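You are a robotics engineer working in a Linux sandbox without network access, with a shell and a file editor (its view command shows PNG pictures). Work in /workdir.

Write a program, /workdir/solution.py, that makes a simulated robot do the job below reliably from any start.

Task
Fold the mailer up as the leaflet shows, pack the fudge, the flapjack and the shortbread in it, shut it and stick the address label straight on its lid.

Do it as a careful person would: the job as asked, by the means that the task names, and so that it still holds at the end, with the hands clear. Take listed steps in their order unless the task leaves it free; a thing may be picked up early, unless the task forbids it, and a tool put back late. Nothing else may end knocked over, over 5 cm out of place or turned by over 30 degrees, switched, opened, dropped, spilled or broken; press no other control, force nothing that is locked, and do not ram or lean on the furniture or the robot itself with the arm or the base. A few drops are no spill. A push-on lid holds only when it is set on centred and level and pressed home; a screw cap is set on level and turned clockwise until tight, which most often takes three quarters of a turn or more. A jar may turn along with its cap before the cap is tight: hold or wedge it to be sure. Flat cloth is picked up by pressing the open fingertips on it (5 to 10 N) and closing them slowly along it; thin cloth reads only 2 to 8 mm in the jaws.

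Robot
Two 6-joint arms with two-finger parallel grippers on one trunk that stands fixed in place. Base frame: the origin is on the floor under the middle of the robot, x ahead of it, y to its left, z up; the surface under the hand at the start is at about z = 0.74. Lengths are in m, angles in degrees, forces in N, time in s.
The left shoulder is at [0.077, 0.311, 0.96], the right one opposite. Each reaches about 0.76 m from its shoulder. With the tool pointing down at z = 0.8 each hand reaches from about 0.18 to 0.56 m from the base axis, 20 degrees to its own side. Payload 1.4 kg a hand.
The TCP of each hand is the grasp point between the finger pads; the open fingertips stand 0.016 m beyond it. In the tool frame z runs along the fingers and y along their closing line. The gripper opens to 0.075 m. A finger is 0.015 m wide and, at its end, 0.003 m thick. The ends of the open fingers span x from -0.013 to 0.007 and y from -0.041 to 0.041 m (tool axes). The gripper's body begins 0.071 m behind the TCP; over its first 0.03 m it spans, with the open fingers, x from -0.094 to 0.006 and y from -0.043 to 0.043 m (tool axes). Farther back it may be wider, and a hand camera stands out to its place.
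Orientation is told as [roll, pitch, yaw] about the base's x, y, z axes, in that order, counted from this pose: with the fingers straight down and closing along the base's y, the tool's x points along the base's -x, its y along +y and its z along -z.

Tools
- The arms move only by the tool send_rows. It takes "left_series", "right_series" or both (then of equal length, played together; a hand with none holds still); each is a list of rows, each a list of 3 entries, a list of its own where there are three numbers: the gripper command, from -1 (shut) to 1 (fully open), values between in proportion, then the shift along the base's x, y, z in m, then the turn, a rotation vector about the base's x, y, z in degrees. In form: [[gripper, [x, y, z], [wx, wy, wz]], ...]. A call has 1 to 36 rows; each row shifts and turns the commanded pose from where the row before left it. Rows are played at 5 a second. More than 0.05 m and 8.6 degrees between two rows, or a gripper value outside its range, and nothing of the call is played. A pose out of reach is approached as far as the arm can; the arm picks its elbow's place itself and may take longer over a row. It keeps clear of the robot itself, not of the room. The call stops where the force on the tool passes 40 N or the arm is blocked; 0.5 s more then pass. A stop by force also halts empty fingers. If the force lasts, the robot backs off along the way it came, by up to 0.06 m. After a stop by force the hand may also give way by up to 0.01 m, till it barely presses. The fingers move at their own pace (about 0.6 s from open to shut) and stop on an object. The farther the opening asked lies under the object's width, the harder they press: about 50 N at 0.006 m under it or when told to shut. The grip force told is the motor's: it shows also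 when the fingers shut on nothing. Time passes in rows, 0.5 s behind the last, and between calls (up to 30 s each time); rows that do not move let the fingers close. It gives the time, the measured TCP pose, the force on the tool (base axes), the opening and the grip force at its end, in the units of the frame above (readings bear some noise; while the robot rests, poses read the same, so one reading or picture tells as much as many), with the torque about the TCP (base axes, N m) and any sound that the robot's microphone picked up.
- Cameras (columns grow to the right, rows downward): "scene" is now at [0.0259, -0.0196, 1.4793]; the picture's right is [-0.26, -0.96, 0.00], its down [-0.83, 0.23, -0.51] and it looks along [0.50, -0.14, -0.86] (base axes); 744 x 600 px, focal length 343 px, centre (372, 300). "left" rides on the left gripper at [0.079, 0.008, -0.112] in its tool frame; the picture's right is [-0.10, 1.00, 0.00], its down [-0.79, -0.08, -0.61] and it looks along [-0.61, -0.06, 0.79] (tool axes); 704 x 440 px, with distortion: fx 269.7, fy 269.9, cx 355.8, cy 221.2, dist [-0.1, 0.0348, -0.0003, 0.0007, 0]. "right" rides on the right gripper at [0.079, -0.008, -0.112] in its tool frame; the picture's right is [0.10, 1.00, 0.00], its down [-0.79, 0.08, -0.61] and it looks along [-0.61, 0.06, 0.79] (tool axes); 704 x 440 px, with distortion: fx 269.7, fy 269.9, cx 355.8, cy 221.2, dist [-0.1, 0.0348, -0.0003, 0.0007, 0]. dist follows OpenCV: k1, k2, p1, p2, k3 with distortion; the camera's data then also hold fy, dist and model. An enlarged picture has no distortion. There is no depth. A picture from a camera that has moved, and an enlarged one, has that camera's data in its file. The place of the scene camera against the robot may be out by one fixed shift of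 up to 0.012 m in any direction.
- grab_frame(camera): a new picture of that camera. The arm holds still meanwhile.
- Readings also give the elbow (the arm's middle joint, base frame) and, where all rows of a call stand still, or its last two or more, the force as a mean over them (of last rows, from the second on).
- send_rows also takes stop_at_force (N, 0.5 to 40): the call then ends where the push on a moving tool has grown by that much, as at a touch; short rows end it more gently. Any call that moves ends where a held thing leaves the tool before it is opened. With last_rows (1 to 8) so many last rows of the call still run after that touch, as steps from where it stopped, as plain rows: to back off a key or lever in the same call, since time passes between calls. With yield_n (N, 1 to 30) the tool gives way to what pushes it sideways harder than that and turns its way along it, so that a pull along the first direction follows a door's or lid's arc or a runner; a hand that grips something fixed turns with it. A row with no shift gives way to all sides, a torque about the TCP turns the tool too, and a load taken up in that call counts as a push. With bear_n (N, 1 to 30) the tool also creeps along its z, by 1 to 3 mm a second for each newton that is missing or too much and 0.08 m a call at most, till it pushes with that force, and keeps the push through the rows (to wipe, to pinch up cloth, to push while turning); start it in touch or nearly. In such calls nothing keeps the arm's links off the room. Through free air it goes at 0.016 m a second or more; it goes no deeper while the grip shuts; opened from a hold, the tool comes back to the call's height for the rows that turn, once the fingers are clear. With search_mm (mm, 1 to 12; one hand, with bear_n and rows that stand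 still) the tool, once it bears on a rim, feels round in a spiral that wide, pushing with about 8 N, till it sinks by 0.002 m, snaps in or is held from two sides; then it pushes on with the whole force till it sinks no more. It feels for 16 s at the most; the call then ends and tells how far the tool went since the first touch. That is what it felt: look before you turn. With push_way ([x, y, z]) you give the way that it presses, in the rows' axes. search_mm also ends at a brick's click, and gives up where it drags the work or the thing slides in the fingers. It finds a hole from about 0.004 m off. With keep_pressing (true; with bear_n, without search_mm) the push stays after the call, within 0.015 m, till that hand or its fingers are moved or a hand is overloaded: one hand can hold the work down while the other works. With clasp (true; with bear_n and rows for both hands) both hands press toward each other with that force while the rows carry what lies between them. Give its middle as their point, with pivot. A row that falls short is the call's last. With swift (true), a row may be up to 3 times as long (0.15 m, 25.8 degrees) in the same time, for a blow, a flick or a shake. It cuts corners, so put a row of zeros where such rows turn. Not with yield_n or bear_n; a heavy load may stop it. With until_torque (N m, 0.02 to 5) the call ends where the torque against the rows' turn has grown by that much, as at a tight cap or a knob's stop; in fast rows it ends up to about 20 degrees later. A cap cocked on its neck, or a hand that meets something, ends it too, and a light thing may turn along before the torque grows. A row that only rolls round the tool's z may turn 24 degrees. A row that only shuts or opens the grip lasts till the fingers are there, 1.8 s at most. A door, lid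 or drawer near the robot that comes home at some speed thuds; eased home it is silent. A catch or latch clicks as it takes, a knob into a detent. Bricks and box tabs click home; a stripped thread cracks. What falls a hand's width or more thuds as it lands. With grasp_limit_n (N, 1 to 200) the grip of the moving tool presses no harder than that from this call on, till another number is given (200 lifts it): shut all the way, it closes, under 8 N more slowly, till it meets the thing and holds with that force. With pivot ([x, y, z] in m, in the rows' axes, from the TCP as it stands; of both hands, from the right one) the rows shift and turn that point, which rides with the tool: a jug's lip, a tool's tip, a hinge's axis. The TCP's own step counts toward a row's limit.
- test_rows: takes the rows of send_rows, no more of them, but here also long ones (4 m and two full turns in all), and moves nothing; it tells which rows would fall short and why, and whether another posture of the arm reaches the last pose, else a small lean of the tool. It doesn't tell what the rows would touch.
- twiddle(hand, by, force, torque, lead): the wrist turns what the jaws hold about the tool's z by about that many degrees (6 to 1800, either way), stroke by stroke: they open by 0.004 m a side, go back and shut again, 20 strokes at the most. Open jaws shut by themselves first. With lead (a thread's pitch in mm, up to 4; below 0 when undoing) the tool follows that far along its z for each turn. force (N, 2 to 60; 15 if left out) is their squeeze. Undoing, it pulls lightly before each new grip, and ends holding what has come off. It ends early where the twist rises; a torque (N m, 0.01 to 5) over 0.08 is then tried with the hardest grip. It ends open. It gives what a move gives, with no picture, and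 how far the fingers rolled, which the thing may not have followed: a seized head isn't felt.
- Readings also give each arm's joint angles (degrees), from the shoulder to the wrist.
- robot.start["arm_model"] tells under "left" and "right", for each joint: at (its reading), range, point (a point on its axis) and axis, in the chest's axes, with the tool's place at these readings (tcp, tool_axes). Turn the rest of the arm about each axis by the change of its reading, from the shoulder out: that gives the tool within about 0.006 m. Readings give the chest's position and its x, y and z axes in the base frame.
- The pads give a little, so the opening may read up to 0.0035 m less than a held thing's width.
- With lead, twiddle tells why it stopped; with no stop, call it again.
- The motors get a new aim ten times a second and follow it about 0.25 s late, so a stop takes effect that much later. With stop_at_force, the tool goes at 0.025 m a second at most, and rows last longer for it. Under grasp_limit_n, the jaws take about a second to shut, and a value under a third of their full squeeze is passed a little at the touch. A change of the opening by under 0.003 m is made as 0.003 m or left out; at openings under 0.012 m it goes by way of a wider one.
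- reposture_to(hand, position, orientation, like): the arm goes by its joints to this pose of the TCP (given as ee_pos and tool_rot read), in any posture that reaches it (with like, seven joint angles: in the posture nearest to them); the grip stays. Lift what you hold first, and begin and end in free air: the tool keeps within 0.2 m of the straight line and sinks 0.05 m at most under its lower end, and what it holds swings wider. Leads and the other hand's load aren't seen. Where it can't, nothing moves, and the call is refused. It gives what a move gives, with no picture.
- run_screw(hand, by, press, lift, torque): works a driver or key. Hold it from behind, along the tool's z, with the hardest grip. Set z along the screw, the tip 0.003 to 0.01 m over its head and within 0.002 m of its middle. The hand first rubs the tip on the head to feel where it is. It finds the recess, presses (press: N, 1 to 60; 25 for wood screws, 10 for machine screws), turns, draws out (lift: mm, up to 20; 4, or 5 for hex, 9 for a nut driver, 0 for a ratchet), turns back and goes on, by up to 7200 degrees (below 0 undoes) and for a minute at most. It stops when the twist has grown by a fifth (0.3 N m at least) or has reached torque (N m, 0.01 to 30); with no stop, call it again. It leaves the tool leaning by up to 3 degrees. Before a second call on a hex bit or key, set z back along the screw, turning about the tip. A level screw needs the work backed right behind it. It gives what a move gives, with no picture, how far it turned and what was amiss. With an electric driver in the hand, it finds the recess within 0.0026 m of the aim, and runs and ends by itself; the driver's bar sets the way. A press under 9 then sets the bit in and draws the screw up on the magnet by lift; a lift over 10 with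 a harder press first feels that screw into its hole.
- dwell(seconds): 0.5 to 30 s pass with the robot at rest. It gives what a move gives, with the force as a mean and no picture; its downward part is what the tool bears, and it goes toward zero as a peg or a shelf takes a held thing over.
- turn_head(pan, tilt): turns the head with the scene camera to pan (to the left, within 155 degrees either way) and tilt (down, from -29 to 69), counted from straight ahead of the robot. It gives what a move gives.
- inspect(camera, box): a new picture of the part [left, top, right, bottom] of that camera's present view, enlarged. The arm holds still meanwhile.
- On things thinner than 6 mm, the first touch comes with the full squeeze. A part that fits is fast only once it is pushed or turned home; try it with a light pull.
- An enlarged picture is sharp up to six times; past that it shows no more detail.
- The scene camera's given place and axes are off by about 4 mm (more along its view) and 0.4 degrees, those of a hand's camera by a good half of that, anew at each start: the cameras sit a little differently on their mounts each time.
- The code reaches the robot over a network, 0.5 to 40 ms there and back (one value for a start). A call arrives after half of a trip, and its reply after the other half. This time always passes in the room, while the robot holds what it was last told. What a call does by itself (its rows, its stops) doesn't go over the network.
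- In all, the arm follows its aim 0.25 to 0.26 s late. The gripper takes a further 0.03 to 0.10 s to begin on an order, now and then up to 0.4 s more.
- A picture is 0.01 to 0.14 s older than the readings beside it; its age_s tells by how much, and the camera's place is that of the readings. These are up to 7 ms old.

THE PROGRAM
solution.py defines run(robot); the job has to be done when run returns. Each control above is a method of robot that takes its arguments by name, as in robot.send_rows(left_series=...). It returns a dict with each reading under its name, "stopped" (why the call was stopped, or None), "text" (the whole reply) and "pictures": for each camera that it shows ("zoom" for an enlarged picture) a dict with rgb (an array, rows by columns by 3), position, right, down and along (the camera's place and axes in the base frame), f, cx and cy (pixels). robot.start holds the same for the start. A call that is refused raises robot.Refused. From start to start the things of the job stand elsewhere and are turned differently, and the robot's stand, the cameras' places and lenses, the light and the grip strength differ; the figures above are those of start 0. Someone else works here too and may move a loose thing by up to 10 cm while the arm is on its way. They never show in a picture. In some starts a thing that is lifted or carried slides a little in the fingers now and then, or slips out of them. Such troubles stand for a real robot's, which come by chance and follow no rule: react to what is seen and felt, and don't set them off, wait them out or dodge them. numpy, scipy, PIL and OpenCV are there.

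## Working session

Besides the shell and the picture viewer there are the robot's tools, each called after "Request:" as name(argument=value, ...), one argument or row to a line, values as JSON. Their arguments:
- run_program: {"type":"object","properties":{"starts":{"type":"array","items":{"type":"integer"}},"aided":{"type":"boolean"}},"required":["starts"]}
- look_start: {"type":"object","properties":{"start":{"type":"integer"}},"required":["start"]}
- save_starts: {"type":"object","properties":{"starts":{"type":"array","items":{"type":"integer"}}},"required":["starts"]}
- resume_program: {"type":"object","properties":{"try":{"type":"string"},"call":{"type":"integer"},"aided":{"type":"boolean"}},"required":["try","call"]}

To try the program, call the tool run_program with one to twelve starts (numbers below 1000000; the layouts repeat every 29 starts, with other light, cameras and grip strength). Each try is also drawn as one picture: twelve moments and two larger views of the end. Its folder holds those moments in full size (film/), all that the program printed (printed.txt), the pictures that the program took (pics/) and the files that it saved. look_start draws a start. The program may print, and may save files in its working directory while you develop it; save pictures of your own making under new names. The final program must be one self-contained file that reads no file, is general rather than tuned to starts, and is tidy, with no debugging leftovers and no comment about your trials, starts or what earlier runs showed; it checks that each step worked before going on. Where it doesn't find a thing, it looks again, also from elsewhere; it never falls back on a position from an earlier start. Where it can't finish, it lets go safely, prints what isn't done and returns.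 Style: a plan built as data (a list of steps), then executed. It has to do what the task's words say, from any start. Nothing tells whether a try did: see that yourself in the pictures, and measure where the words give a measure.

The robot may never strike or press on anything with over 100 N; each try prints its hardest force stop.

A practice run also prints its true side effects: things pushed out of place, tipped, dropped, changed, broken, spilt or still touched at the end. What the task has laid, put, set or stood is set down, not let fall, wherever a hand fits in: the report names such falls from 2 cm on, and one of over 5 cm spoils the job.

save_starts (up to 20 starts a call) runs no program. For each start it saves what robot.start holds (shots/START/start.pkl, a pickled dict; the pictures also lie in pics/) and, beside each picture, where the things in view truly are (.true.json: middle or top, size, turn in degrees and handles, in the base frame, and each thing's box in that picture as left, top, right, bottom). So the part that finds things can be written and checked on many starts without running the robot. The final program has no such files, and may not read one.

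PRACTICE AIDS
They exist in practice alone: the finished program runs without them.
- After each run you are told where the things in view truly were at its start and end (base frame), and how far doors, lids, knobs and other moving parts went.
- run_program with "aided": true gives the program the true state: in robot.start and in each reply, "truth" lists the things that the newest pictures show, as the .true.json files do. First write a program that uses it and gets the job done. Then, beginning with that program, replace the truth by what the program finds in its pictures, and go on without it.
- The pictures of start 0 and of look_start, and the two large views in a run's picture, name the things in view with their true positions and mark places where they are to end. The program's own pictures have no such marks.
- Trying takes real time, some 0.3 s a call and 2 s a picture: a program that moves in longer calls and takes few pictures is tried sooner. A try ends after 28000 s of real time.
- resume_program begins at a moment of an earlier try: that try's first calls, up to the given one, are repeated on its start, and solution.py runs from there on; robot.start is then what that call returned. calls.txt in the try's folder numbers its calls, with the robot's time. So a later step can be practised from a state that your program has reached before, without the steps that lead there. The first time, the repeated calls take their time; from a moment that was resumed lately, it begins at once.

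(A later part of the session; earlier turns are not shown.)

```bash
cd /workdir && cat src/d_job.py
```

```text
# ---------------------------------------------------------------- the job
WORK_X = 368
WALL = 68.7
LID, FLAP = 131, 249.4
LID_TOP, LABEL_X = 70, 20
ENTRY = 110                 # the flap's angle as its edge passes the front wall
DROOP = 33                  # the label's slope as it is brought over the lid
CARRY = 42                  # the fingers' height with a sweet, just clear of the other sweets
LID_GUESSES = [dict(lid=lid, flap=flap) for lid, flap in ((90., 88.), (75., 90.), (70., 55.), (58., 60.), (46., 66.), (35., 52.))]
FRONT_GUESSES = [dict(front=angle) for angle in (0., 18., 33., 48.)]
SOLE = V(.7, 0, 18.5)       # on the level of the fingers' lowest corner, under the middle of a sweet that is held at 30 degrees


def finger(hand, width):
    """The tip of the finger that faces the lid, when the hand stands over the front wall with its camera outward."""
    return V(-2, -SIDE[hand] * (width / 2 + 1.5), 16)


class Job(Rig):
    def survey(self):
        """Finds the mailer, learns the arms' errors on it, and notes what stands round it."""
        self.park()
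        self.take(self.robot.turn_head(pan=0, tilt=60))
        self.find_blank(ez=10, wx=.4, wy=.4)
        self.calibrate()
        self.stand_aside(*SIDE)
        sweets, label = [self.locate_sweet(name) for name in TINTS], self.locate_label()
        self.blocks = [Block(sweet.middle, sweet.way, size) for sweet in sweets for size in (V(120, 88, BOARD), SWEET + BOARD * Z)]
        self.blocks.append(Block(label.middle + 38 * label.way, label.way, FEEDER))
        self.park()

    def recover(self):
        """Lets go of everything, and finds out how the mailer lies."""
        for hand in list(self.grips):
            with suppress(Trouble):
                self.release_front(hand)
        if self.holds_sweet():
            with suppress(Trouble):
                self.move({'left': [self.now('left', SOLE).moved((CARD - self.now('left', SOLE).point[2]) * Z)]}, step=10, stop_at_force=15)
        self.withdraw()
        if self.rolled:
            self.look()
        elif self.blocks:
            self.look([{}] + FRONT_GUESSES + [dict(front=65.)], front=6, back=8, bearL=10, bearR=10)

    def locate_sweet(self, name):
        return self.search(name, 'left', lambda view, centre, radius: find_sweet(view, name, centre, radius, TABLE + BOARD), V(440, 270), 360)

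    def locate_label(self):
        return self.search('label', 'right', lambda view, centre, radius: find_label(view, centre, radius, TABLE + FEEDER[2]), V(410, -400), 280)

    # ------------------------------------------------------------ the front and back walls
    def front_pinch(self, hand, x, lean, tilt, width, press=17, jaws=None, push=0):
        """One fingertip in the front crease, with the jaws that wide; the other may push on the wall's edge."""
        s = SIDE[hand]
        R = spin(X, -tilt) @ spin(Y, s * lean) @ axes(-Z, s * X)
        return Aim(V(s * x, FRONT + 1.5, CARD), R, jaws or width, finger(hand, width) + 7 * X, V(0, push, -press))

    def best_pinch(self, frame):
        """The hand, the place along the front wall and the least lean that reach it well; and how well they do."""
        def ease(style):
            return self.ease(style[0], [self.front_pinch(*style, -3, OPEN).moved(-6 * Y), self.front_pinch(*style, -2, OPEN, 0).moved(70 * Z),
                                        self.front_pinch(*style, 38, 64)], frame)

        style = max(((hand, x, lean) for lean in (0,) for x in (40, -40, 70, -70) for hand in SIDE), key=lambda style: min(ease(style), 12))
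        return style, ease(style)

    def nudge(self):
        """Brings the front wall into easier reach: pushes the flat mailer off by its edge, or drags it under two fingertips."""
        points, yaw = self.outline(), self.box['yaw']

        def cost(by):
            x, y, _ = self.frame.origin + self.frame.R @ by
            return max(0, 10 - self.room(points, x, y, yaw)) - min(self.best_pinch(frame_at(x, y, yaw))[1], 10) + norm(by) / 20

        by = min([far * V(aside, 1, 0) for far in (25, 40, 60) for aside in (0, .3, -.3)] + [V(-30, 0, 0), V(30, 0, 0), V(0, -30, 0)], key=cost)
        hand = 'left' if self.box['y'] > 0 else 'right'
        if by[1] > 0:
            on, by, press = Aim(V(0, -142, 0), spin(X, -24) @ axes(-Z, -Y), OPEN), by + 10 * Y, 4
        else:
            on, by, press = Aim(V(SIDE[hand] * 30, -20, CARD), spin(Y, SIDE[hand] * 25) @ axes(-Z, SIDE[hand] * X), OPEN, TIP + 7 * X), 2 * by, 7
        pull = press * (.7 * unit(by) - Z)
        self.move({hand: [on.moved(V(0, 60, 150)), on.moved(V(0, 10, 70)), on.moved(15 * Z)]})
        self.move({hand: [on, on._replace(force=-press * Z), on._replace(force=pull), on.moved(by, force=pull)]}, step=10, rest=1)
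        self.move({hand: [on.moved(by, force=-press * Z), on.moved(by), on.moved(by + 90 * Z)]})
        self.park(hand)

    def work_lane(self):
        """The y at which the flat mailer can be drawn near and swung up."""
        return self.lane(WORK_X, -70, [(243 * s, y, z) for s in (1, -1) for y, z in ((-120, 0), (-90, 0), (70, 0), (95, 50))] + [(-258, -10, 16)])

    def hover_over_front(self):
        """Brings a hand over the front wall of the flat mailer. Gives how it is to pinch it."""
        for wanted in (5, 4, 3, 2, 1, 1):
            share = self.find_blank()
            expected, (style, ease) = self.frame, self.best_pinch(self.frame)
            if ease < wanted:
                self.nudge()
                continue
            self.move({style[0]: [self.front_pinch(*style, -2, OPEN, 0).moved(up * Z) for up in (100, 55)]}, rest=1)
            if self.look() > .8 * share and norm(self.frame.origin - expected.origin) < 8 and self.frame.R[0] @ expected.R[0] > cos(4):
                return style
            self.park(style[0])
        raise Trouble('no hand has got over the front wall')

    def tip_front(self, style, dip):
        """Pinches the front wall from its crease to its edge, with the outer finger dipped, and tips it up by one stroke."""
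        hand, front = style[0], self.box['front']

        def pinch(*how, **more):
            return self.front_pinch(*style, *how, **more)

        self.forget_trim(hand)
        most = next((tilt for tilt in (50, 46, 42) if self.ease(hand, [pinch(tilt, 64)]) > 2), 38)
        self.move({hand: [pinch(-2, OPEN, 0).moved(14 * Z)]})
        self.settle(hand)
        self.move({hand: [pinch(-dip, OPEN, press) for press in (0, 9, 13, 17)]}, step=7, rest=1)
        if front < 10:              # a flat crease is given time to yield
            push, stages = 3, ((12, 3, 6), (17, 3, 6), (23, 3, 6), (30, 2, 4), (most, 0, 1))
        else:
            push, stages = 0, ((most, 0, 1),)
        self.move({hand: [pinch(-dip, WALL * cos(front) + 1, 17, 44, push)]}, rest=5, grasp_limit_n=14)
        span = self.arm[hand].width
        for tilt, push, rest in stages:
            self.move({hand: [pinch(tilt, span, 17, 44, push)]}, turn=4.5, rest=rest)
            if front < 28 and self.arm[hand].width < 52:
                break
        else:
            self.box['front'] = .7 * front + .45 * most - 2
        back = .7 * tilt
        self.move({hand: [pinch(back, span, 12, 44), pinch(back, OPEN, 12), pinch(back, OPEN, 8), pinch(back / 3, OPEN, 3),
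                          pinch(-2, OPEN, 0).moved(55 * Z)]}, rest=1)

    def raise_front(self):
        """Tips the front wall up till it can be taken by its faces."""
        style = self.hover_over_front()
        for dip in (3, 3, 2.5, 3.5, 3, 2, 4, 3, 3):
            self.look_down(style[0], [{}] + FRONT_GUESSES, front=6)
            if self.box['front'] > 38:
                break
            self.tip_front(style, dip if self.box['front'] < 10 else 2)
        self.move({style[0]: [self.aim(style[0]).moved(50 * Z)]})
        if self.box['front'] < 34:
            raise Trouble('the front wall does not come up')

    def draw_in(self):
        """Draws the mailer by its front wall to the working place, and squares it there."""
        if self.box['front'] < 34:
            self.raise_front()
        y = self.work_lane()

        def ease(style):
            aims = [self.wall_pinch(*style, OPEN, 5), self.wall_pinch(*style, 0), self.wall_pinch(*style, OPEN, 5).moved(70 * Z)]
            return min(self.ease(style[0], aims), self.ease(style[0], aims, frame_at(WORK_X, y)))

        styles = [(hand, x, 10, lean) for hand in (self.nearer_hand(y), *SIDE) for lean in (25, 35, 45) for x in (70, 40, -40, -70)]
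        style = max(styles, key=lambda style: min(ease(style), 3))
        self.park(OTHER[style[0]])
        self.grip_front(*style)
        self.slide(style[0], x=WORK_X, y=y, yaw=-90)
        if style != styles[0]:
            self.free_front()

    def wall_pinch(self, hand, x, z, lean, width, gap=0):
        """Fingers astride the upright front wall, with the one inside at a gap from it."""
        s = SIDE[hand]
        return Aim(V(s * x, FRONT + 3 + gap, z), spin(X, -3) @ spin(Y, s * lean) @ axes(-Z, s * X), width, finger(hand, max(width, CARD)))

    def grip_front(self, hand, x, z, lean):
        """Sets one fingertip in the front crease and closes the other on the wall, which stands it upright."""
        def pinch(*how):
            return self.wall_pinch(hand, x, z, lean, *how)

        wide = 30 if self.rolled else OPEN
        self.forget_trim(hand)
        self.move({hand: [pinch(wide, 5).moved((130 - z) * Z), pinch(wide, 5).moved((80 - z) * Z)]})
        self.move({hand: [pinch(wide, 5)] + [pinch(width) for width in np.arange(wide - 12, 8, -7)] + [pinch(0)]}, step=25, rest=2, grasp_limit_n=200)
        self.box['front'] = 93.
        self.attach(hand, 'front')
        self.box['front'] = 90.
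        self.check_card('the front wall', hand)
        self.move({hand: [self.carry(hand)]})

    def release_front(self, hand):
        """Opens the outer finger only, so that the wall springs back without moving the mailer, and lifts the hand."""
        inner = self.aim(hand).about(finger(hand, CARD))._replace(force=np.zeros(3))
        self.box['front'] = (46., 84., 89.)[len(self.rolled)]
        del self.grips[hand]
        widths = np.arange(13, 30 if self.rolled else OPEN, 8)
        self.move({hand: [inner.moved(min(width / 8, 5) * Y, width=width, at=finger(hand, width)) for width in widths]}, rest=1)
        self.move({hand: [self.aim(hand).moved(V(SIDE[hand] * 20, 0, 105 - inner.point[2]))]})

    def hold_front(self, hand, lean=32):
        """Has that hand hold the front wall, unless it does so firmly already."""
        if hand not in self.grips or self.arm[hand].squeeze < 25:
            self.free_front()
            self.look(front=5, back=10, lid=3)
            self.grip_front(hand, *((50, 40, 40) if self.rolled else (70, 10, lean)))

    def free_front(self):
        for hand in list(self.grips):
            self.release_front(hand)
        self.park()

    def let_go(self, hand, back):
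        """Opens the jaws and draws them off along the fingers."""
        free = self.aim(hand)._replace(width=30, force=np.zeros(3))
        self.move({hand: [free]}, rest=1)
        self.move({hand: [free.moved(-back * free.R[:, 2])]})

    def slide(self, hand, **place):
        """Draws the mailer over the table by the wall in that hand."""
        start, end = (V(box['x'], box['y'], box['yaw']) for box in (self.box, dict(self.box, **place)))
        path = [self.carry(hand, x=x, y=y, yaw=yaw).moved(8 * Z) for x, y, yaw in (start, self.waypoint(start, end), end)]
        self.move({hand: path + [self.carry(hand, **place)]}, step=25, turn=4, rest=1)
        self.box.update(place)
        self.shift((self.now(hand).point - self.aim(hand).point) * V(1, 1, 0))

    @staticmethod
    def nearer_hand(y):
        return 'left' if y > 8 else 'right'

    def fold_back(self):
        """Pins the back wall to the table, and swings the base over it by the front wall."""
        hand = next(iter(self.grips), self.nearer_hand(self.box['y']))
        other, s = OTHER[hand], SIDE[hand]
        if self.box['back'] > 45:
            return
        self.hold_front(hand, 25)
        self.slide(hand, x=308, yaw=-90)

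        def swing(up, wall, across, along):
            force = across * V(0, sin(up), cos(up)) + along * V(0, cos(up), -sin(up))
            return self.carry(hand, pitch=-up, front=wall - up).moved(2 * BACK * V(0, 1 - cos(up), sin(up)), force=force)

        pin = Aim(V(-s * 70, BACK + 56, CARD), spin(X, -12) @ spin(Y, -s * 25) @ axes(-Z, -s * X))
        self.move({other: [pin.moved(V(-s * 25, -10, 80)), pin.moved(15 * Z)]})
        self.move({other: [pin, pin._replace(force=-14 * Z)]}, step=8, rest=1)
        self.move({hand: [swing(up, 90 + up / 8, 2 + up / 30, 1) for up in (15, 30, 45, 60, 75, 93)]}, step=20, rest=1)
        self.insist(hand, Y, slacken=False)
        self.move({hand: [swing(93, 101, self.aim(hand).force[1], 12)]}, rest=1)
        self.insist(hand, Y, most=4, slacken=False)
        across = self.aim(hand).force[1] - 12 * cos(93)
        self.move({other: [pin, pin.moved(V(-s * 20, 10, 30)), pin.moved(V(-s * 120, 10, 130))]})
        self.move({hand: [swing(up, 102, across, along) for up, along in ((102, 10), (115, 7), (128, 5), (140, 5))]}, step=20, rest=1)
        self.wait(10)
        back = (125, 2.5, 3), (105, 1.5, 3), (85, 0, 2), (60, 0, 0), (40, 0, 0), (20, 0, 0), (6, 0, 0)
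        self.move({hand: [swing(up, 90 + up / 12, across, along) for up, across, along in back]}, step=20, rest=1)
        self.box['back'] = 65.
        self.slide(hand, x=WORK_X + 7)
        self.park(other)
        self.look([dict(back=back) for back in (65., 45., 20.)], back=6, lid=3, front=3, bearL=5, bearR=5)
        if self.box['back'] < 45:
            raise Trouble('the back wall has not stayed up')

    def set_back(self):
        """Bends the back wall nearly flat onto the base by its ear, so that it stays upright afterwards."""
        hand, other, s, ear = 'left', 'right', -1, 'bearL'
        grip = Aim(V(s * 130, BACK + 44, CARD / 2), axes(V(-s * cos(55), -sin(55), 0), Y))

        def bend(wall, kink=0, force=0):
            return self.on(ear, grip, back=wall, **{ear: -kink}).about(TIP - 20 * Z)._replace(force=-force * Z)

        self.hold_front(other)
        self.slide(other, x=WORK_X + 7, y=self.lane(WORK_X + 7, self.box['y'], [(s * 268, y, 42) for y in (-20, 10, 40)]), yaw=-90)
        astride = bend(self.box['back'] + 7, -self.box[ear])._replace(width=40)
        self.move({hand: [astride.moved(V(s * 90, 0, 70)), astride.moved(-45 * astride.R[:, 2])]})
        self.settle(hand)
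        self.move({hand: [astride, astride._replace(width=0)]}, step=15, rest=1, grasp_limit_n=200)
        self.check_card('the back ear', hand)
        self.release_front(other)
        self.park(other)
        arc = (80, 0, 4), (100, 0, 6), (120, 0, 8), (138, 14, 12), (147, 34, 16), (155, 54, 19)
        self.move({hand: [bend(*each) for each in arc]}, turn=5, rest=1)
< truncated lines 276-551 >
...' + 'LR'[s > 0]
        aim = Aim(V(s * 127, LID + 78, CARD / 2), axes(V(-s * cos(37), -sin(37), 0), -Y), width, force=angle / 60 * Z * (width == 0))
        return self.on(wing, aim, **{wing: angle, 'lid': 90 - self.box['back'] + lid})

    def leave_wing(self, hand):
        s, free = SIDE[hand], self.aim(hand)._replace(width=13, force=np.zeros(3))
        clear = free.moved(-34 * free.R[:, 2] + s * 3 * X)
        self.move({hand: [free]}, rest=2)
        self.move({hand: [clear]}, step=15)
        self.move({hand: [clear.moved(V(s * 90, 10, 60), R=spin(Z, s * 45) @ spin(X, -30) @ clear.R)]})

    def lid_point(self, panel, reach, lid, flap=0):
        """A point on the outside of the lid or its flap, that far beyond the crease between them."""
        return self.on(panel, Aim(V(8, FLAP + reach, 0), np.eye(3)), lid=lid, flap=flap).point

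    @staticmethod
    def bracket(point, tilt, width, ahead, down, finger=1):
        """The right hand with its front (1) or back (-1) fingertip at that point."""
        return Aim(point, spin(X, tilt) @ spin(Y, 20) @ axes(-Z, X), width, V(-2, finger * width / 2, 18), V(0, ahead, -down))

    def tuck_wings(self):
        """Turns both wings in at once, so that the mailer itself is not turned, and leads the lid down till they are inside."""
        def both(*steps):
            return {hand: [self.wing_grip(hand, *step) for step in steps] for hand in SIDE}

        def bear(lid, down=0):
            return self.bracket(self.lid_point('flap', 12, lid, 52 + 2 * down), 0, 30, 0, down)

        self.look(lid=8, flap=12)
        astride = both((8, self.box['lid'] + self.box['back'] - 90, 44))
        self.move({hand: [aim.moved(-back * aim.R[:, 2]) for back in (90, 50)] for hand, (aim,) in astride.items()})
        self.settle(*SIDE)
        self.move({hand: [aim, aim._replace(width=0)] for hand, (aim,) in astride.items()}, step=15, rest=2, grasp_limit_n=200)
        self.check_card('a wing', *SIDE)
        self.move(both((25,), (45,), (65,), (80,), (93,)), turn=5, rest=1)
        self.move(both((93, 12), (92, 24), (91, 33)), step=6, turn=4, rest=1)
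        self.box.update(wingL=89., wingR=89., lid=31.)
        self.leave_wing('right')
        self.look(lid=4, flap=8)
        above = bear(self.box['lid'])
        self.move({'right': [above.moved(V(150, -20, 50)), above.moved(V(0, -10, 40)), above.moved(12 * Z)]})
        self.settle('right')
        self.move({'right': [above, bear(32, 2.5)]}, step=6, rest=1)
        self.leave_wing('left')
        for each in (35, 4), (42, 4), (50, 3):
            self.move({'right': [bear(*each)]}, step=5, rest=1)
        self.insist('right', -Z, 3, 4)
        self.wait(3)
        self.move({'right': [bear(40), bear(36).moved(25 * Z), bear(36).moved(V(150, -20, 50))]}, step=25)
        self.box['lid'] = 36.

    def pin_mailer(self, hand):
        """Bears on the ridge of that hand's side wall, so that the mailer does not slide."""
        s = SIDE[hand]
        for x in (93, 89, 98):
            ridge = Aim(V(s * x, -5, 72), spin(Y, s * 27) @ axes(-Z, -Y))
            self.move({hand: [ridge.moved(V(s * 50, 0, 60)), ridge.moved(V(s * 4, 0, 14))]})
            self.settle(hand)
            self.move({hand: [ridge._replace(force=-force * Z) for force in (0, 7, 14)]}, step=8, rest=1)
            if self.now(hand).point[2] > 65:
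                return
        raise Trouble('the fingers slip off the ridge')

    def unpin_mailer(self, hand):
        off = self.aim(hand)._replace(force=np.zeros(3))
        self.move({hand: [off, off.moved(V(SIDE[hand] * 15, 0, 20)), off.moved(V(SIDE[hand] * 90, 0, 70))]})

    def lift_lid(self):
        """Lifts a lid that has come down with its flap outside, by a fingertip under that flap."""
        def under(lid, flap, by):
            return self.label_grip(0, 0, 30, 35).moved(self.lid_point('flap', 62, lid, flap) + V(25, *by))

        lid, flap = self.box['lid'], self.box['flap']
        self.move({'right': [under(lid, flap, (-25, 60)), under(lid, flap, (-22, -30))]})
        self.move({'right': [under(lid, flap, (18, -30))]}, step=12)
        self.move({'right': [under(angle, 48, (20, -10))._replace(force=2 * Z) for angle in np.linspace(lid, 42, 5)]}, step=10, rest=1)
        self.wait(4)
        self.move({'right': [under(52, 50, (20, -25)), under(52, 50, (-40, -25)), under(52, 50, (-40, 50))]}, step=15)
        self.park('right')
        self.box['lid'] = 46.

    def bracketed(self):
        """The lid's and the flap's angle, by where the right hand's two fingertips lie on them."""
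        front, back = (self.now('right', V(-2, side * self.arm['right'].width / 2, 18)).point - V(0, BACK, LID_TOP) for side in (1, -1))
        lid = atan(-back[1], back[2])
        flap = front + 1.5 * Y - (FLAP - LID) * V(0, -sin(lid), cos(lid))
        return lid, atan(-flap[1], flap[2]) % 360 - lid

    def tuck_flap(self):
        """Folds the flap with one fingertip, and with the other on the lid lowers the flap's edge behind the front wall."""
        hand = 'right'

        def fold(lid, flap, ahead=0, down=0, reach=42):
            return self.bracket(self.lid_point('flap', reach, lid, flap), max(lid - 46, -3), 60, ahead, down)

        def press(lid, tilt, width, down):
            return self.bracket(self.lid_point('lid', -58, lid), tilt, width, 0, down, -1)

        self.look(LID_GUESSES[2:], lid=6, flap=8)
        self.pin_mailer('left')
        if self.box['lid'] > 57:
            self.lift_lid()
            self.look(LID_GUESSES[2:], lid=6, flap=8)
        lid, flap = self.box['lid'] - 2, self.box['flap'] + 3
        above = fold(lid, flap)
        self.move({hand: [above.moved(45 * Z), above.moved(14 * Z)]})
        self.settle(hand)
        self.move({hand: [above]}, step=6)
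        for each in ((lid + 50) / 2, 68, 0, 2), (49, 82, 1.2, 2.5), (51, 96, 2.6, 2.8), (52, 106, 3.3, 2.8):
            self.move({hand: [fold(*each)]}, step=5, rest=1)
        goal, ahead, down = 52, 3.3, 2.8
        for _ in range(14):         # folded less the flap lands on the wall, and folded more it wedges in the jaws
            lid, flap = self.bracketed()
            if lid > 63:
                break
            if flap > 106 or goal > 60:
                down = down + 1 if goal > lid + 3 else max(down, 3.5)
                ahead -= 1.2 if goal == 52 else .4
                goal = min(goal + 5, 69)
            ahead = np.clip(ahead + np.clip((ENTRY - flap) / 5, -1.5, 1), -1, 8)
            self.move({hand: [fold(goal, ENTRY, ahead, min(down, 9))]}, step=5, rest=1)
        if lid < 61:
            raise Trouble('the flap does not go in behind the front wall')
        for each in (69, 16, 68, 4), (73, 9, 75, 5), (80, 3, 75, 7):
            self.move({hand: [press(*each)]}, step=5, turn=4, rest=1)
        self.unpin_mailer('left')
        self.move({hand: [press(92, 0, 75, 10)]}, step=5, turn=4, rest=1)
        self.wait(10)
        light = self.aim(hand)._replace(force=np.zeros(3))
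        self.move({hand: [light, light.moved(70 * Z)]}, step=15)
        self.park()
        if self.look(LID_GUESSES, lid=4, flap=4) < .6 or self.box['lid'] < 86 or self.box['flap'] < 80:
            raise Trouble('the lid has not stayed shut')
        self.box.update(lid=91., flap=88.)

    # ------------------------------------------------------------ the label
    @staticmethod
    def label_grip(y, z, pitch, slant, width=0):
        """An aim for the tip of the right hand's lower finger, in the frame of a label that lies level."""
        R = spin(X, -pitch) @ axes(V(-sin(slant), cos(slant), 0), -X)
        return Aim(V(0, y, z), R, width, V(-2, -np.sign(R[2, 1]) * width / 2, 16))

    def peel_label(self):
        """Pinches the label's overhang and peels it off the feeder. Gives the slant at which the fingers hold it."""
        hand, top = 'right', FEEDER[2]
        self.stand_aside(hand)
        label = self.locate_label()
        for _ in range(3):
            feeder = frame_at(*label.middle[:2], atan(label.way[1], label.way[0]) - 90)
            style = max(((45, 15), (45, 10), (55, 15), (45, 20), (58, 20), (45, 5), (58, 27)), key=lambda style: min(5, self.ease(
                hand, [self.label_grip(y, top + z, *style, 36) for y, z in ((-68, -17), (-70, 40), (-30, 0), (-12, 70))], feeder)))
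            self.move({hand: [self.label_grip(-70, top + z, *style, 36) for z in (70, 20)]}, feeder, rest=1)
            expected, label = label, find_label(self.hand_view(hand), label.middle, 170, TABLE + top)
            if not label:
                raise Trouble('the label is not ahead of the hand')
            if norm(label.middle - expected.middle) < 12 and label.way @ expected.way > cos(8):
                break
            self.move({hand: [self.label_grip(-70, top + 70, *style, 36)]}, feeder)
        feeder = frame_at(*label.middle[:2], atan(label.way[1], label.way[0]) - 90)
        self.move({hand: [self.label_grip(-68, top - 17, *style, 36)]}, feeder)
        self.settle(hand)
        self.move({hand: [self.label_grip(-32, top - 17, *style, 36)]}, feeder, step=12, rest=1)
        self.settle(hand)
        self.move({hand: [self.label_grip(-30, top, *style, 36)]}, feeder, step=6, rest=1)
        self.move({hand: [self.label_grip(-30, top, *style, width) for width in (30, 24, 18, 12, 0)]}, feeder, rest=2, grasp_limit_n=200)
        self.move({hand: [self.label_grip(y, top + z, *style) for y, z in ((-22, 22), (-12, 48), (-12, 70))]}, feeder, step=6, rest=1)
        self.move({hand: [self.label_grip(-12, top + 100, *style)]}, feeder)
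        return style[1]

    @staticmethod
    def on_label(x, y, down=0, along=0):
        """The left hand's shut fingertips on the lid, that far from the label's middle."""
        return Aim(V(LABEL_X + x, y, LID_TOP), spin(X, 12) @ spin(Y, -45) @ axes(-Z, -Y), force=V(0, along, -down))

    def label_on_lid(self):
        """The label as it lies on the lid, in the mailer's frame; None if it is not there."""
        self.look(lid=2)
        middle = self.frame.out(self.on_label(0, 0)).point
        label = find_label(self.zoom(middle, 130), middle, 110, middle[2])
        return label and label._replace(middle=(label.middle - self.frame.origin) @ self.frame.R, way=label.way @ self.frame.R)

    def label_in_jaws(self):
        """How far the held label lies aside of the fingertip, and by how much it is turned."""
        tip = self.arm['right'].now().point
        line = hanging_label(self.zoom(tip, 130), tip, self.frame.R, DROOP)
        if not line and self.arm['right'].width < .15:
            raise Trouble('the label is not in the jaws')
        return line or (0, 0)

    def stick_label(self):
        """Lays the label on the lid from its far end on, and pins it while the fingers slide out."""
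        if self.label_on_lid():
            return
        slant, pin = self.peel_label(), self.on_label(-12, 30)
        free, aside, turned = 68, 0, 0

        def hold(rise, width=0, back=0):
            aim = self.label_grip(45 - np.sqrt(free ** 2 - min(rise, free * sin(DROOP)) ** 2) - back, LID_TOP + rise, 30, slant, width)
            return aim._replace(point=spin(Z, -turned) @ aim.point + (LABEL_X - aside) * X, R=spin(Z, -turned) @ aim.R)

        self.look(lid=2)
        self.move({'right': [hold(100), hold(60)]}, rest=1)
        aside, turned = self.label_in_jaws()
        self.move({'right': [hold(54)]})
        self.settle('right')
        self.move({'right': [hold(rise) for rise in (free * sin(DROOP), 28, 18, 6)]}, step=6, rest=1)
        self.move({'left': [pin.moved(V(-108, 0, 110)), pin.moved(40 * Z), pin.moved(12 * Z)]})
        self.move({'left': [pin, pin._replace(force=-5 * Z)]}, step=6, rest=2)
        self.move({'right': [hold(6, 20)]}, rest=2)
        self.move({'right': [hold(6, 20, 45)]}, step=6, rest=1)
        self.move({'right': [hold(6, 20, 45).moved(V(60, -10, 70))], 'left': [pin._replace(force=-5 * Z)]})
        self.move({'left': [pin, pin.moved(70 * Z)]}, step=15)
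        self.park()
        if not self.label_on_lid():
            raise Trouble('the label is not on the lid')

    def rub_label(self):
        """Rubs the label down in three strokes, while the other hand keeps the mailer in place."""
        label = self.label_on_lid()
        aside, ahead = np.clip(label.middle[:2] - V(LABEL_X, 0), -12, 12) if label else (0, 0)
        self.pin_mailer('right')
        self.move({'left': [self.on_label(-120, 38).moved(110 * Z), self.on_label(0, 38).moved(40 * Z)]})
        for x in (0, -20, 20):
            stroke = [self.on_label(aside + x, ahead + y, *push) for y, *push in ((38, 0), (38, 5), (38, 5), (34, 5, -2), (-40, 5, -2), (-40, 5), (-40, 0))]
            self.move({'left': [stroke[0].moved(12 * Z)]})
            self.move({'left': stroke + [stroke[-1].moved(14 * Z)]}, step=10)
        self.move({'left': [self.aim('left').moved(V(-40, 0, 60))]})
        self.unpin_mailer('right')
        self.park()
        label = self.label_on_lid()
        if not label:
            raise Trouble('the label is not on the lid')
        print(f'The label lies {abs(atan(*label.way[:2])):.1f} degrees off straight.')


PLAN = (
    ('find the mailer and the things round it', Job.survey),
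    ('raise the front wall', Job.raise_front),
    ('draw the mailer near', Job.draw_in),
    ('raise the back wall', Job.fold_back),
    ('crease the back wall', Job.set_back),
    ('turn in the left ears', Job.fold_ears, 'left'),
    ('roll in the left wall', Job.roll_side, 'left'),
    ('press the left wall home', Job.seat_side, 'left'),
    ('turn in the right ears', Job.fold_ears, 'right'),
    ('roll in the right wall', Job.roll_side, 'right'),
    ('press the right wall home', Job.seat_side, 'right'),
    ('bring the mailer to the sweets', Job.bring_to_sweets),
    ('pack the fudge', Job.pack, 'fudge', 35),
    ('pack the flapjack', Job.pack, 'flapjack', -35),
    ('make room between them', Job.spread),
    ('pack the shortbread', Job.pack, 'shortbread', 0),
    ('bring the mailer between the hands', Job.bring_to_hands),
    ('fold the tuck flap', Job.fold_flap),
    ('tuck in the wings', Job.tuck_wings),
    ('tuck in the flap and shut the lid', Job.tuck_flap),
    ('stick the label on', Job.stick_label),
    ('rub the label down', Job.rub_label),
)
TRIES = 4


def attempt(job, what, step, *details):
    """Carries out a step; after trouble the hands let go and it is begun anew."""
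    for _ in range(TRIES):
        try:
            step(job, *details)
            return True
        except (Trouble, job.robot.Refused) as trouble:
            print(f'Trying to {what}: {trouble}.')
            job.recover()
    return False


def run(robot):
    job = Job(robot)
    for k, step in enumerate(PLAN):
        if not attempt(job, *step):
            print('Not done:', '; '.join(what for what, *_ in PLAN[k:]))
            return
    print('The mailer is folded, packed, shut and labelled.')
```

```bash
cd /workdir && sed -n 272,420p src/d_job.py
```

```text
        self.release_front(other)
        self.park(other)
        arc = (80, 0, 4), (100, 0, 6), (120, 0, 8), (138, 14, 12), (147, 34, 16), (155, 54, 19)
        self.move({hand: [bend(*each) for each in arc]}, turn=5, rest=1)
        self.wait(12)
        self.move({hand: [bend(wall, kink, force / 2) for wall, kink, force in arc[-2:1:-1]] + [bend(105), bend(90)]}, turn=5, rest=1)
        self.let_go(hand, 60)
        self.move({hand: [self.aim(hand).moved(V(s * 90, -20, 40))]})
        self.park()
        self.box.update(front=42., **{ear: -20.})
        self.look([dict(back=back) for back in (90., 75.)], back=6, lid=3, front=8, bearL=8, bearR=8)
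        if self.box['back'] < 78:
            raise Trouble('the back wall does not stand upright')

    # ------------------------------------------------------------ the side walls
    def fold_ears(self, hand):
        """Brings that side of the mailer where the hand has room, and turns its two ears in."""
        s, side, other = SIDE[hand], 'LR'[SIDE[hand] > 0], OTHER[hand]
        self.hold_front(other)
        reach = [(s * x, y, z) for x, z in ((256, 16), (322, 60)) for y in (-40, 0, 30)]
        self.slide(other, x=380, y=self.lane(380, 0 if s > 0 else self.box['y'], reach), yaw=-90)
        self.look(back=5, lid=3, **{'bear' + side: 10})
        self.fold_ear(hand, 'back')
        if s < 0:
            self.draw_back_up(hand)
        self.fold_ear(hand, 'front')
        self.park(hand)
        self.look(back=5, lid=3, **{'bear' + side: 10, 'fear' + side: 10})

    def fold_ear(self, hand, wall):
        """Pushes an ear well past square with the shut fingers."""
        s = SIDE[hand]
        name = wall[0] + 'ear' + 'LR'[s > 0]

        def push(angle, off=5, force=0):
            face = self.on(name, Aim(V(s * 140, (BACK + 32) * (1 if wall == 'back' else -1), -off), np.eye(3), force=force * Z), **{name: angle})
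            if wall == 'front':
                return face._replace(R=spin(Y, s * 38) @ axes(-Z, s * X))
            return face._replace(R=spin(Z, -s * .4 * angle) @ spin(Y, s * 42) @ axes(-Z, -Y))

        first = int(min(self.box[name], 0))
        start = push(first, 22)
        self.move({hand: [start.moved(V(s * 70, 0, 90)), start.moved(V(s * 30, 0, 30)), start]})
        self.move({hand: [push(angle, force=.5 + angle / 100) for angle in np.linspace(first, 144 if wall == 'back' else 134, 13)]}, rest=1)
        self.wait(4)
        self.move({hand: [push(angle, off) for angle, off in ((130, 5), (110, 8), (90, 14), (80, 24))]})
        self.move({hand: [self.aim(hand).moved(V(s * 50, -30 * (wall == 'back'), 70))]})
        self.box[name] = 80.

    def draw_back_up(self, hand):
        """Draws the back wall upright by its folded ear."""
        grip = Aim(V(SIDE[hand] * 97, BACK + 31, 33), axes(V(0, -cos(46), -sin(46)), Z))
        astride = self.on('back', grip, back=78).moved(SIDE[hand] * 4 * X, width=42)
        self.move({hand: [astride.moved(-70 * astride.R[:, 2]), astride]})
        self.move({hand: [self.on('back', grip, back=78)]}, rest=2, grasp_limit_n=200)
        self.move({hand: [self.on('back', grip, back=angle) for angle in (84, 96)]}, turn=4, rest=2)
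        self.move({hand: [self.on('back', grip, back=88)]})
        self.let_go(hand, 70)

    @staticmethod
    def over_side(hand, x, z, lean, width=0, inward=0, down=0, finger=-1):
        """The hand across its side wall, with the inner (-1) or outer (1) fingertip that far out and up."""
        s = SIDE[hand]
        R = spin(X, 15) @ spin(Y, s * lean) @ axes(-Z, -Y)
        at = V(-2, np.sign(R[0, 1]) * s * finger * (width / 2 + 1.5 * (finger < 0)), 16)
        return Aim(V(s * x, -20, z), R, width, at, V(-s * inward, 0, -down))

    def roll_side(self, hand):
        """Lifts a side wall and rolls it over the ears, with one finger on each of its halves."""
        s, side, other = SIDE[hand], 'LR'[SIDE[hand] > 0], OTHER[hand]
        halves = [name + side for name in ('outer', 'top', 'inner')]

        def tip(*how):
            return self.over_side(hand, *how)

        def astride(z, width, inward, down, lean, x=101):
            return self.over_side(hand, x, z, lean, width, inward, down, 1)

        def braced(force):
            return [self.carry(other)._replace(force=s * force * X)]

        if hand in self.rolled:
            return
        self.hold_front(other)
        if self.box[halves[0]]:
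            self.look([dict(zip(halves, angles)) for angles in ((0., 0., 0.), (25., 25., 15.), (45., 48., 45.))], **dict.fromkeys(halves, 10))
        flat = self.box[halves[0]] < 25
        self.box.update(dict.fromkeys(halves, 45.))
        if flat:
            self.move({other: [self.carry(other, roll=-s * 10).moved((98 * sin(10) + 2) * Z)], hand: [tip(262, 110, 28)]})
            self.move({hand: [tip(259, 24, 28), tip(240, 17, 34), tip(225, 16, 42)]}, step=20)
            self.move({hand: [tip(217, 52, 48)], other: [self.carry(other)]}, step=15)
            path = [tip(185, 80, 48, 20, 1, -1), tip(140, 98, 40, 50, 2.5, -.5), tip(92, 108, 25, 70, 4, 0), tip(68, 100, 18, 70, 5, 3)]
        else:
            self.move({hand: [astride(z, OPEN, 0, 0, 55, 195) for z in (110, 32)]})
            path = [astride(32, OPEN, 1, 0, 55, 140), astride(40, OPEN, 3, 0, 50, 106), astride(52, OPEN, 4, 3, 30, 106)]
        self.move({hand: path + [tip(52, 84, 14, 66, 5, 6), tip(50, 68, 12, 62, 4, 7)], other: braced(2)}, step=12, rest=1)
        self.move({hand: [astride(54, 46, 8, 8, 8), astride(42, 40, 8, 10, 3)], other: braced(4)}, step=6, rest=1)
        self.move({hand: [astride(28, 34, 8, 10, 2), astride(16, 32, 8, 7, 2)]}, step=6, rest=1)
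        self.latch(hand)
        self.rolled.append(hand)
        self.box.update(dict.fromkeys(halves + ['fear' + side, 'bear' + side], 90.), back=89.)
        self.move({hand: [self.aim(hand)._replace(width=22)]}, rest=2, grasp_limit_n=200)
        self.let_go(hand, 80)

    def latch(self, hand):
        """Squeezes the rolled wall, and slides down it with a light grip, which draws its tabs into the slots."""
        def astride(z, width, inward, down):
            return self.over_side(hand, 101, z, 0, width, inward, down, 1)

        shut, clicks = astride(18, 9, 0, 0)._replace(width=0), self.clicks
        for grip in (13, 17, 10, 13):
            self.insist(hand, -Z, 4, 6, False)
            self.move({hand: [astride(16, 20, 6, 3), shut], OTHER[hand]: [self.carry(OTHER[hand])]}, step=6, rest=4, grasp_limit_n=200)
            if self.arm[hand].width < 7:
                raise Trouble('the side wall is not in the jaws')
            if self.arm[hand].width < 11:
                self.move({hand: [shut]}, rest=3, grasp_limit_n=grip)
                for force in (10, 18, 24, 30):
                    if self.clicks < clicks + 2 and self.now(hand).point[2] > 8:
                        self.move({hand: [shut._replace(force=-force * Z)]}, rest=2)
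                self.move({hand: [shut.moved((self.now(hand).point - shut.point) * Z, force=-3 * Z)]}, rest=1)
            if self.clicks > clicks:
                return
            self.move({hand: [astride(16, 26, 6, 3)]}, rest=2, grasp_limit_n=200)
        raise Trouble('the tabs have not clicked into their slots')

    def seat_side(self, hand):
        """Presses a side wall home by its ridge."""
        s = SIDE[hand]
        ridge = Aim(V(s * 93, -12, 71), spin(Y, s * 10) @ axes(-Z, s * X), 40)
        self.move({hand: [ridge.moved(V(s * 10, -10, 28)), ridge.moved(12 * Z)]})
        self.move({hand: [ridge._replace(force=-force * Z) for force in (0, 7, 14, 20)]}, step=8, rest=3)
        self.move({hand: [ridge, ridge.moved(V(s * 10, -10, 40))]})
        self.park(hand)
        if self.clicks < 2 * len(self.rolled):
            raise Trouble('one tab has not clicked into its slot')

    # ------------------------------------------------------------ packing
    def bring_to_sweets(self):
        self.hold_front('left')
        nearest = min(block.middle[1] for block in self.blocks[:-1])
        self.slide('left', x=380, y=self.lane(380, np.clip(nearest - 280, -60, 40)), yaw=-90)
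        self.free_front()
        self.look(back=2, lid=8, flap=5)

    def astride_sweet(self, sweet):
        """An aim astride a sweet that leans along it, as it must to fit in the mailer later; None if it is out of reach."""
        way = sweet.way * np.sign(sweet.way[1])
```

```bash
cd /workdir && sed -n 420,556p src/d_job.py
```

```text
        way = sweet.way * np.sign(sweet.way[1])
        for lean in (0, 4, -4, 8, -8):
            for end in (1, -1):
                R = spin(way, -lean) @ axes(-Z * cos(30) - end * way * sin(30), end * way)
                aim = self.frame.into(Aim(sweet.middle, R, 72, SOLE))
                if self.ease('left', [aim.moved(-20 * Z), aim.moved(75 * Z)]) > 1.5:
                    return aim

    def draw_near(self, sweet):
        """Hooks a sweet that lies too far off and draws it toward the robot."""
        out = unit(cross(sweet.way, Z) * np.sign(sweet.way[1]))
        hook = self.frame.into(Aim(sweet.middle + 38 * out, axes(out * sin(42) - Z * cos(42), -out), 0, TIP + 7 * X))
        by = -80 * out @ self.frame.R
        self.move({'left': [hook.moved(by + 90 * Z), hook.moved(30 * Z)]})
        self.settle('left')
        self.move({'left': [hook, hook.moved(by), hook.moved(by * .85 + 25 * Z), hook.moved(by + 110 * Z)]}, step=12)
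        self.stand_aside('left')

    def pick(self, name):
        """Takes a sweet by its long sides. Gives how high above its foot the fingers hold it."""
        hand, sweet = 'left', self.locate_sweet(name)
        for _ in range(4):
            grip = self.astride_sweet(sweet)
            if not grip:
                self.draw_near(sweet)
                sweet = self.locate_sweet(name)
                continue
            self.move({hand: [grip.moved(90 * Z), grip.moved(60 * Z)]}, rest=1)
            expected, sweet = sweet, find_sweet(self.hand_view(hand), name, sweet.middle, 170, TABLE + BOARD)
            if not sweet:
                raise Trouble(f'the {name} is not under the hand')
            grip = self.astride_sweet(sweet)
            if grip and norm(sweet.middle - expected.middle) < 12 and abs(sweet.way @ expected.way) > cos(10):
                break
        else:
            raise Trouble(f'the hand has not got over the {name}')
        self.move({hand: [grip.moved(22 * Z)]})
        self.settle(hand)
        self.move({hand: [grip, grip.moved(-22 * Z)]}, step=10, rest=1)
        floor = self.now(hand).point[2]
        if floor > BOARD + 9:
            raise Trouble(f'the fingers have not got past the {name}')
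        grip = grip.moved((floor + 5 - grip.point[2]) * Z)
        self.move({hand: [grip.moved(4 * Z), grip]})
        self.move({hand: [grip._replace(width=0)]}, rest=3, grasp_limit_n=12)
        height = self.now(hand).point[2] - floor
        self.check_held(name)
        self.move({hand: [grip.moved((CARRY - grip.point[2]) * Z, width=0)]})
        self.check_held(name)
        return height

    def holds_sweet(self):
        arm = self.arm['left']
        return not arm.aim.width and abs(arm.width - SWEET[1]) < 7 and arm.squeeze > 3

    def check_held(self, name):
        if not self.holds_sweet() or self.arm['left'].squeeze < 9:
            raise Trouble(f'the {name} is not firmly in the jaws')

    def packed(self, name):
        return share_inside(self.zoom(self.frame.origin, 190), name, self.frame) > .3

    def pack(self, name, x):
        """Lays a sweet in the mailer, that far from its middle. The last one goes between the others, which the fingers cannot pass."""
        hand = 'left'
        self.stand_aside(hand)
        if self.packed(name):
            return
        height = self.pick(name)
        inside = Aim(V(x, 3, CARD + height if x else CARD + SWEET[2] + 3), axes(V(0, sin(30), -cos(30)), -Y), 0, SOLE)
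        beside = max((inside._replace(point=V(-225, y, CARRY)) for y in range(-20, 70, 10)), key=lambda aim: min(self.ease(hand, [aim]), 8))
        self.move({hand: [beside]})
        self.check_held(name)
        self.look(lid=8)
        low, high, over = (inside._replace(point=point) for point in (V(-195, 0, CARRY + 12), V(-160, -8, 94), V(x, -5, 98)))
        self.move({hand: [low, high, over, over, inside.moved(25 * Z)]}, step=45)
        if self.holds_sweet():
            self.settle(hand)
            self.move({hand: [inside.moved(-2 * Z)]}, step=10, rest=1)
            self.move({hand: [inside._replace(width=55)]}, rest=2)
            self.move({hand: [inside.moved(25 * Z, width=55)]}, step=12)
        self.leave_box()
        if not self.packed(name):
            raise Trouble(f'the {name} is not in the mailer')

    def spread(self):
        """Parts the first two sweets with the opening jaws."""
        hand = 'left'
        inside = Aim(V(0, 13, CARD + 3), axes(V(0, sin(38), -cos(38)), -Y), 0, TIP + 7 * X)
        self.move({hand: [inside.moved(V(-150, -40, 110)), inside.moved(V(0, -20, 100)), inside.moved(28 * Z)]}, rest=1)
        self.settle(hand)
        self.move({hand: [inside]}, step=10, rest=1, grasp_limit_n=200)
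        self.move({hand: [inside._replace(width=width) for width in (12, 22, 32, 40, 46)]}, rest=1)
        self.move({hand: [inside.moved(25 * Z, width=42)]}, step=12)
        self.leave_box()

    def leave_box(self):
        now = self.aim('left')
        above = now.moved(V(0, -15, 105 - now.point[2]))
        self.move({'left': [above, above.moved(V(-170, -20, 20))]})

    # ------------------------------------------------------------ shutting
    def bring_to_hands(self):
        self.hold_front('right')
        self.slide('right', x=450, y=self.lane(450, -25), yaw=-90)
        self.free_front()

    def fold_flap(self, hand='right'):
        """Takes the tuck flap by its faces and tips it past square, bearing down on the lid so that the mailer stays put."""
        self.look(lid=8, flap=5)
        s, upright = SIDE[hand], 90 - self.box['back']

        def hold(angle, lid=0, width=0, force=0):
            grip = Aim(V(s * 22, FLAP + 44, CARD / 2), axes(V(-s * sin(33), -cos(33), 0), s * X), width)
            return self.on('flap', grip, lid=upright + lid, flap=angle)._replace(force=-force * Z)

        astride = hold(16, self.box['lid'] - upright, 50).moved(12 * Y)
        self.move({hand: [astride.moved(V(s * 70, -50, 70)), astride.moved(-45 * astride.R[:, 2])]})
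        self.settle(hand)
        self.move({hand: [astride, astride.moved(-6 * Y, width=28), hold(12, 4)]}, step=12, rest=2, grasp_limit_n=200)
        self.check_card('the tuck flap', hand)
        self.move({hand: [hold(35, 0, 0, 3), hold(60, -3, 0, 5), hold(80, -6, 0, 5), hold(98, -10, 0, 5)]}, turn=5, rest=1)
        self.wait(6)
        self.move({hand: [hold(78, -4, 0, 3), hold(56), hold(56, 0, 24), hold(56, 0, 24)]})
        free = self.aim(hand)
        self.move({hand: [free.moved(-35 * free.R[:, 2]), free.moved(V(s * 120, -40, 50))]})
        self.box.update(lid=upright + 2, flap=53.)
        self.park()

    def wing_grip(self, hand, angle, lid=0, width=0):
        s = SIDE[hand]
        wing = 'wing' + 'LR'[s > 0]
        aim = Aim(V(s * 127, LID + 78, CARD / 2), axes(V(-s * cos(37), -sin(37), 0), -Y), width, force=angle / 60 * Z * (width == 0))
        return self.on(wing, aim, **{wing: angle, 'lid': 90 - self.box['back'] + lid})

    def leave_wing(self, hand):
        s, free = SIDE[hand], self.aim(hand)._replace(width=13, force=np.zeros(3))
```

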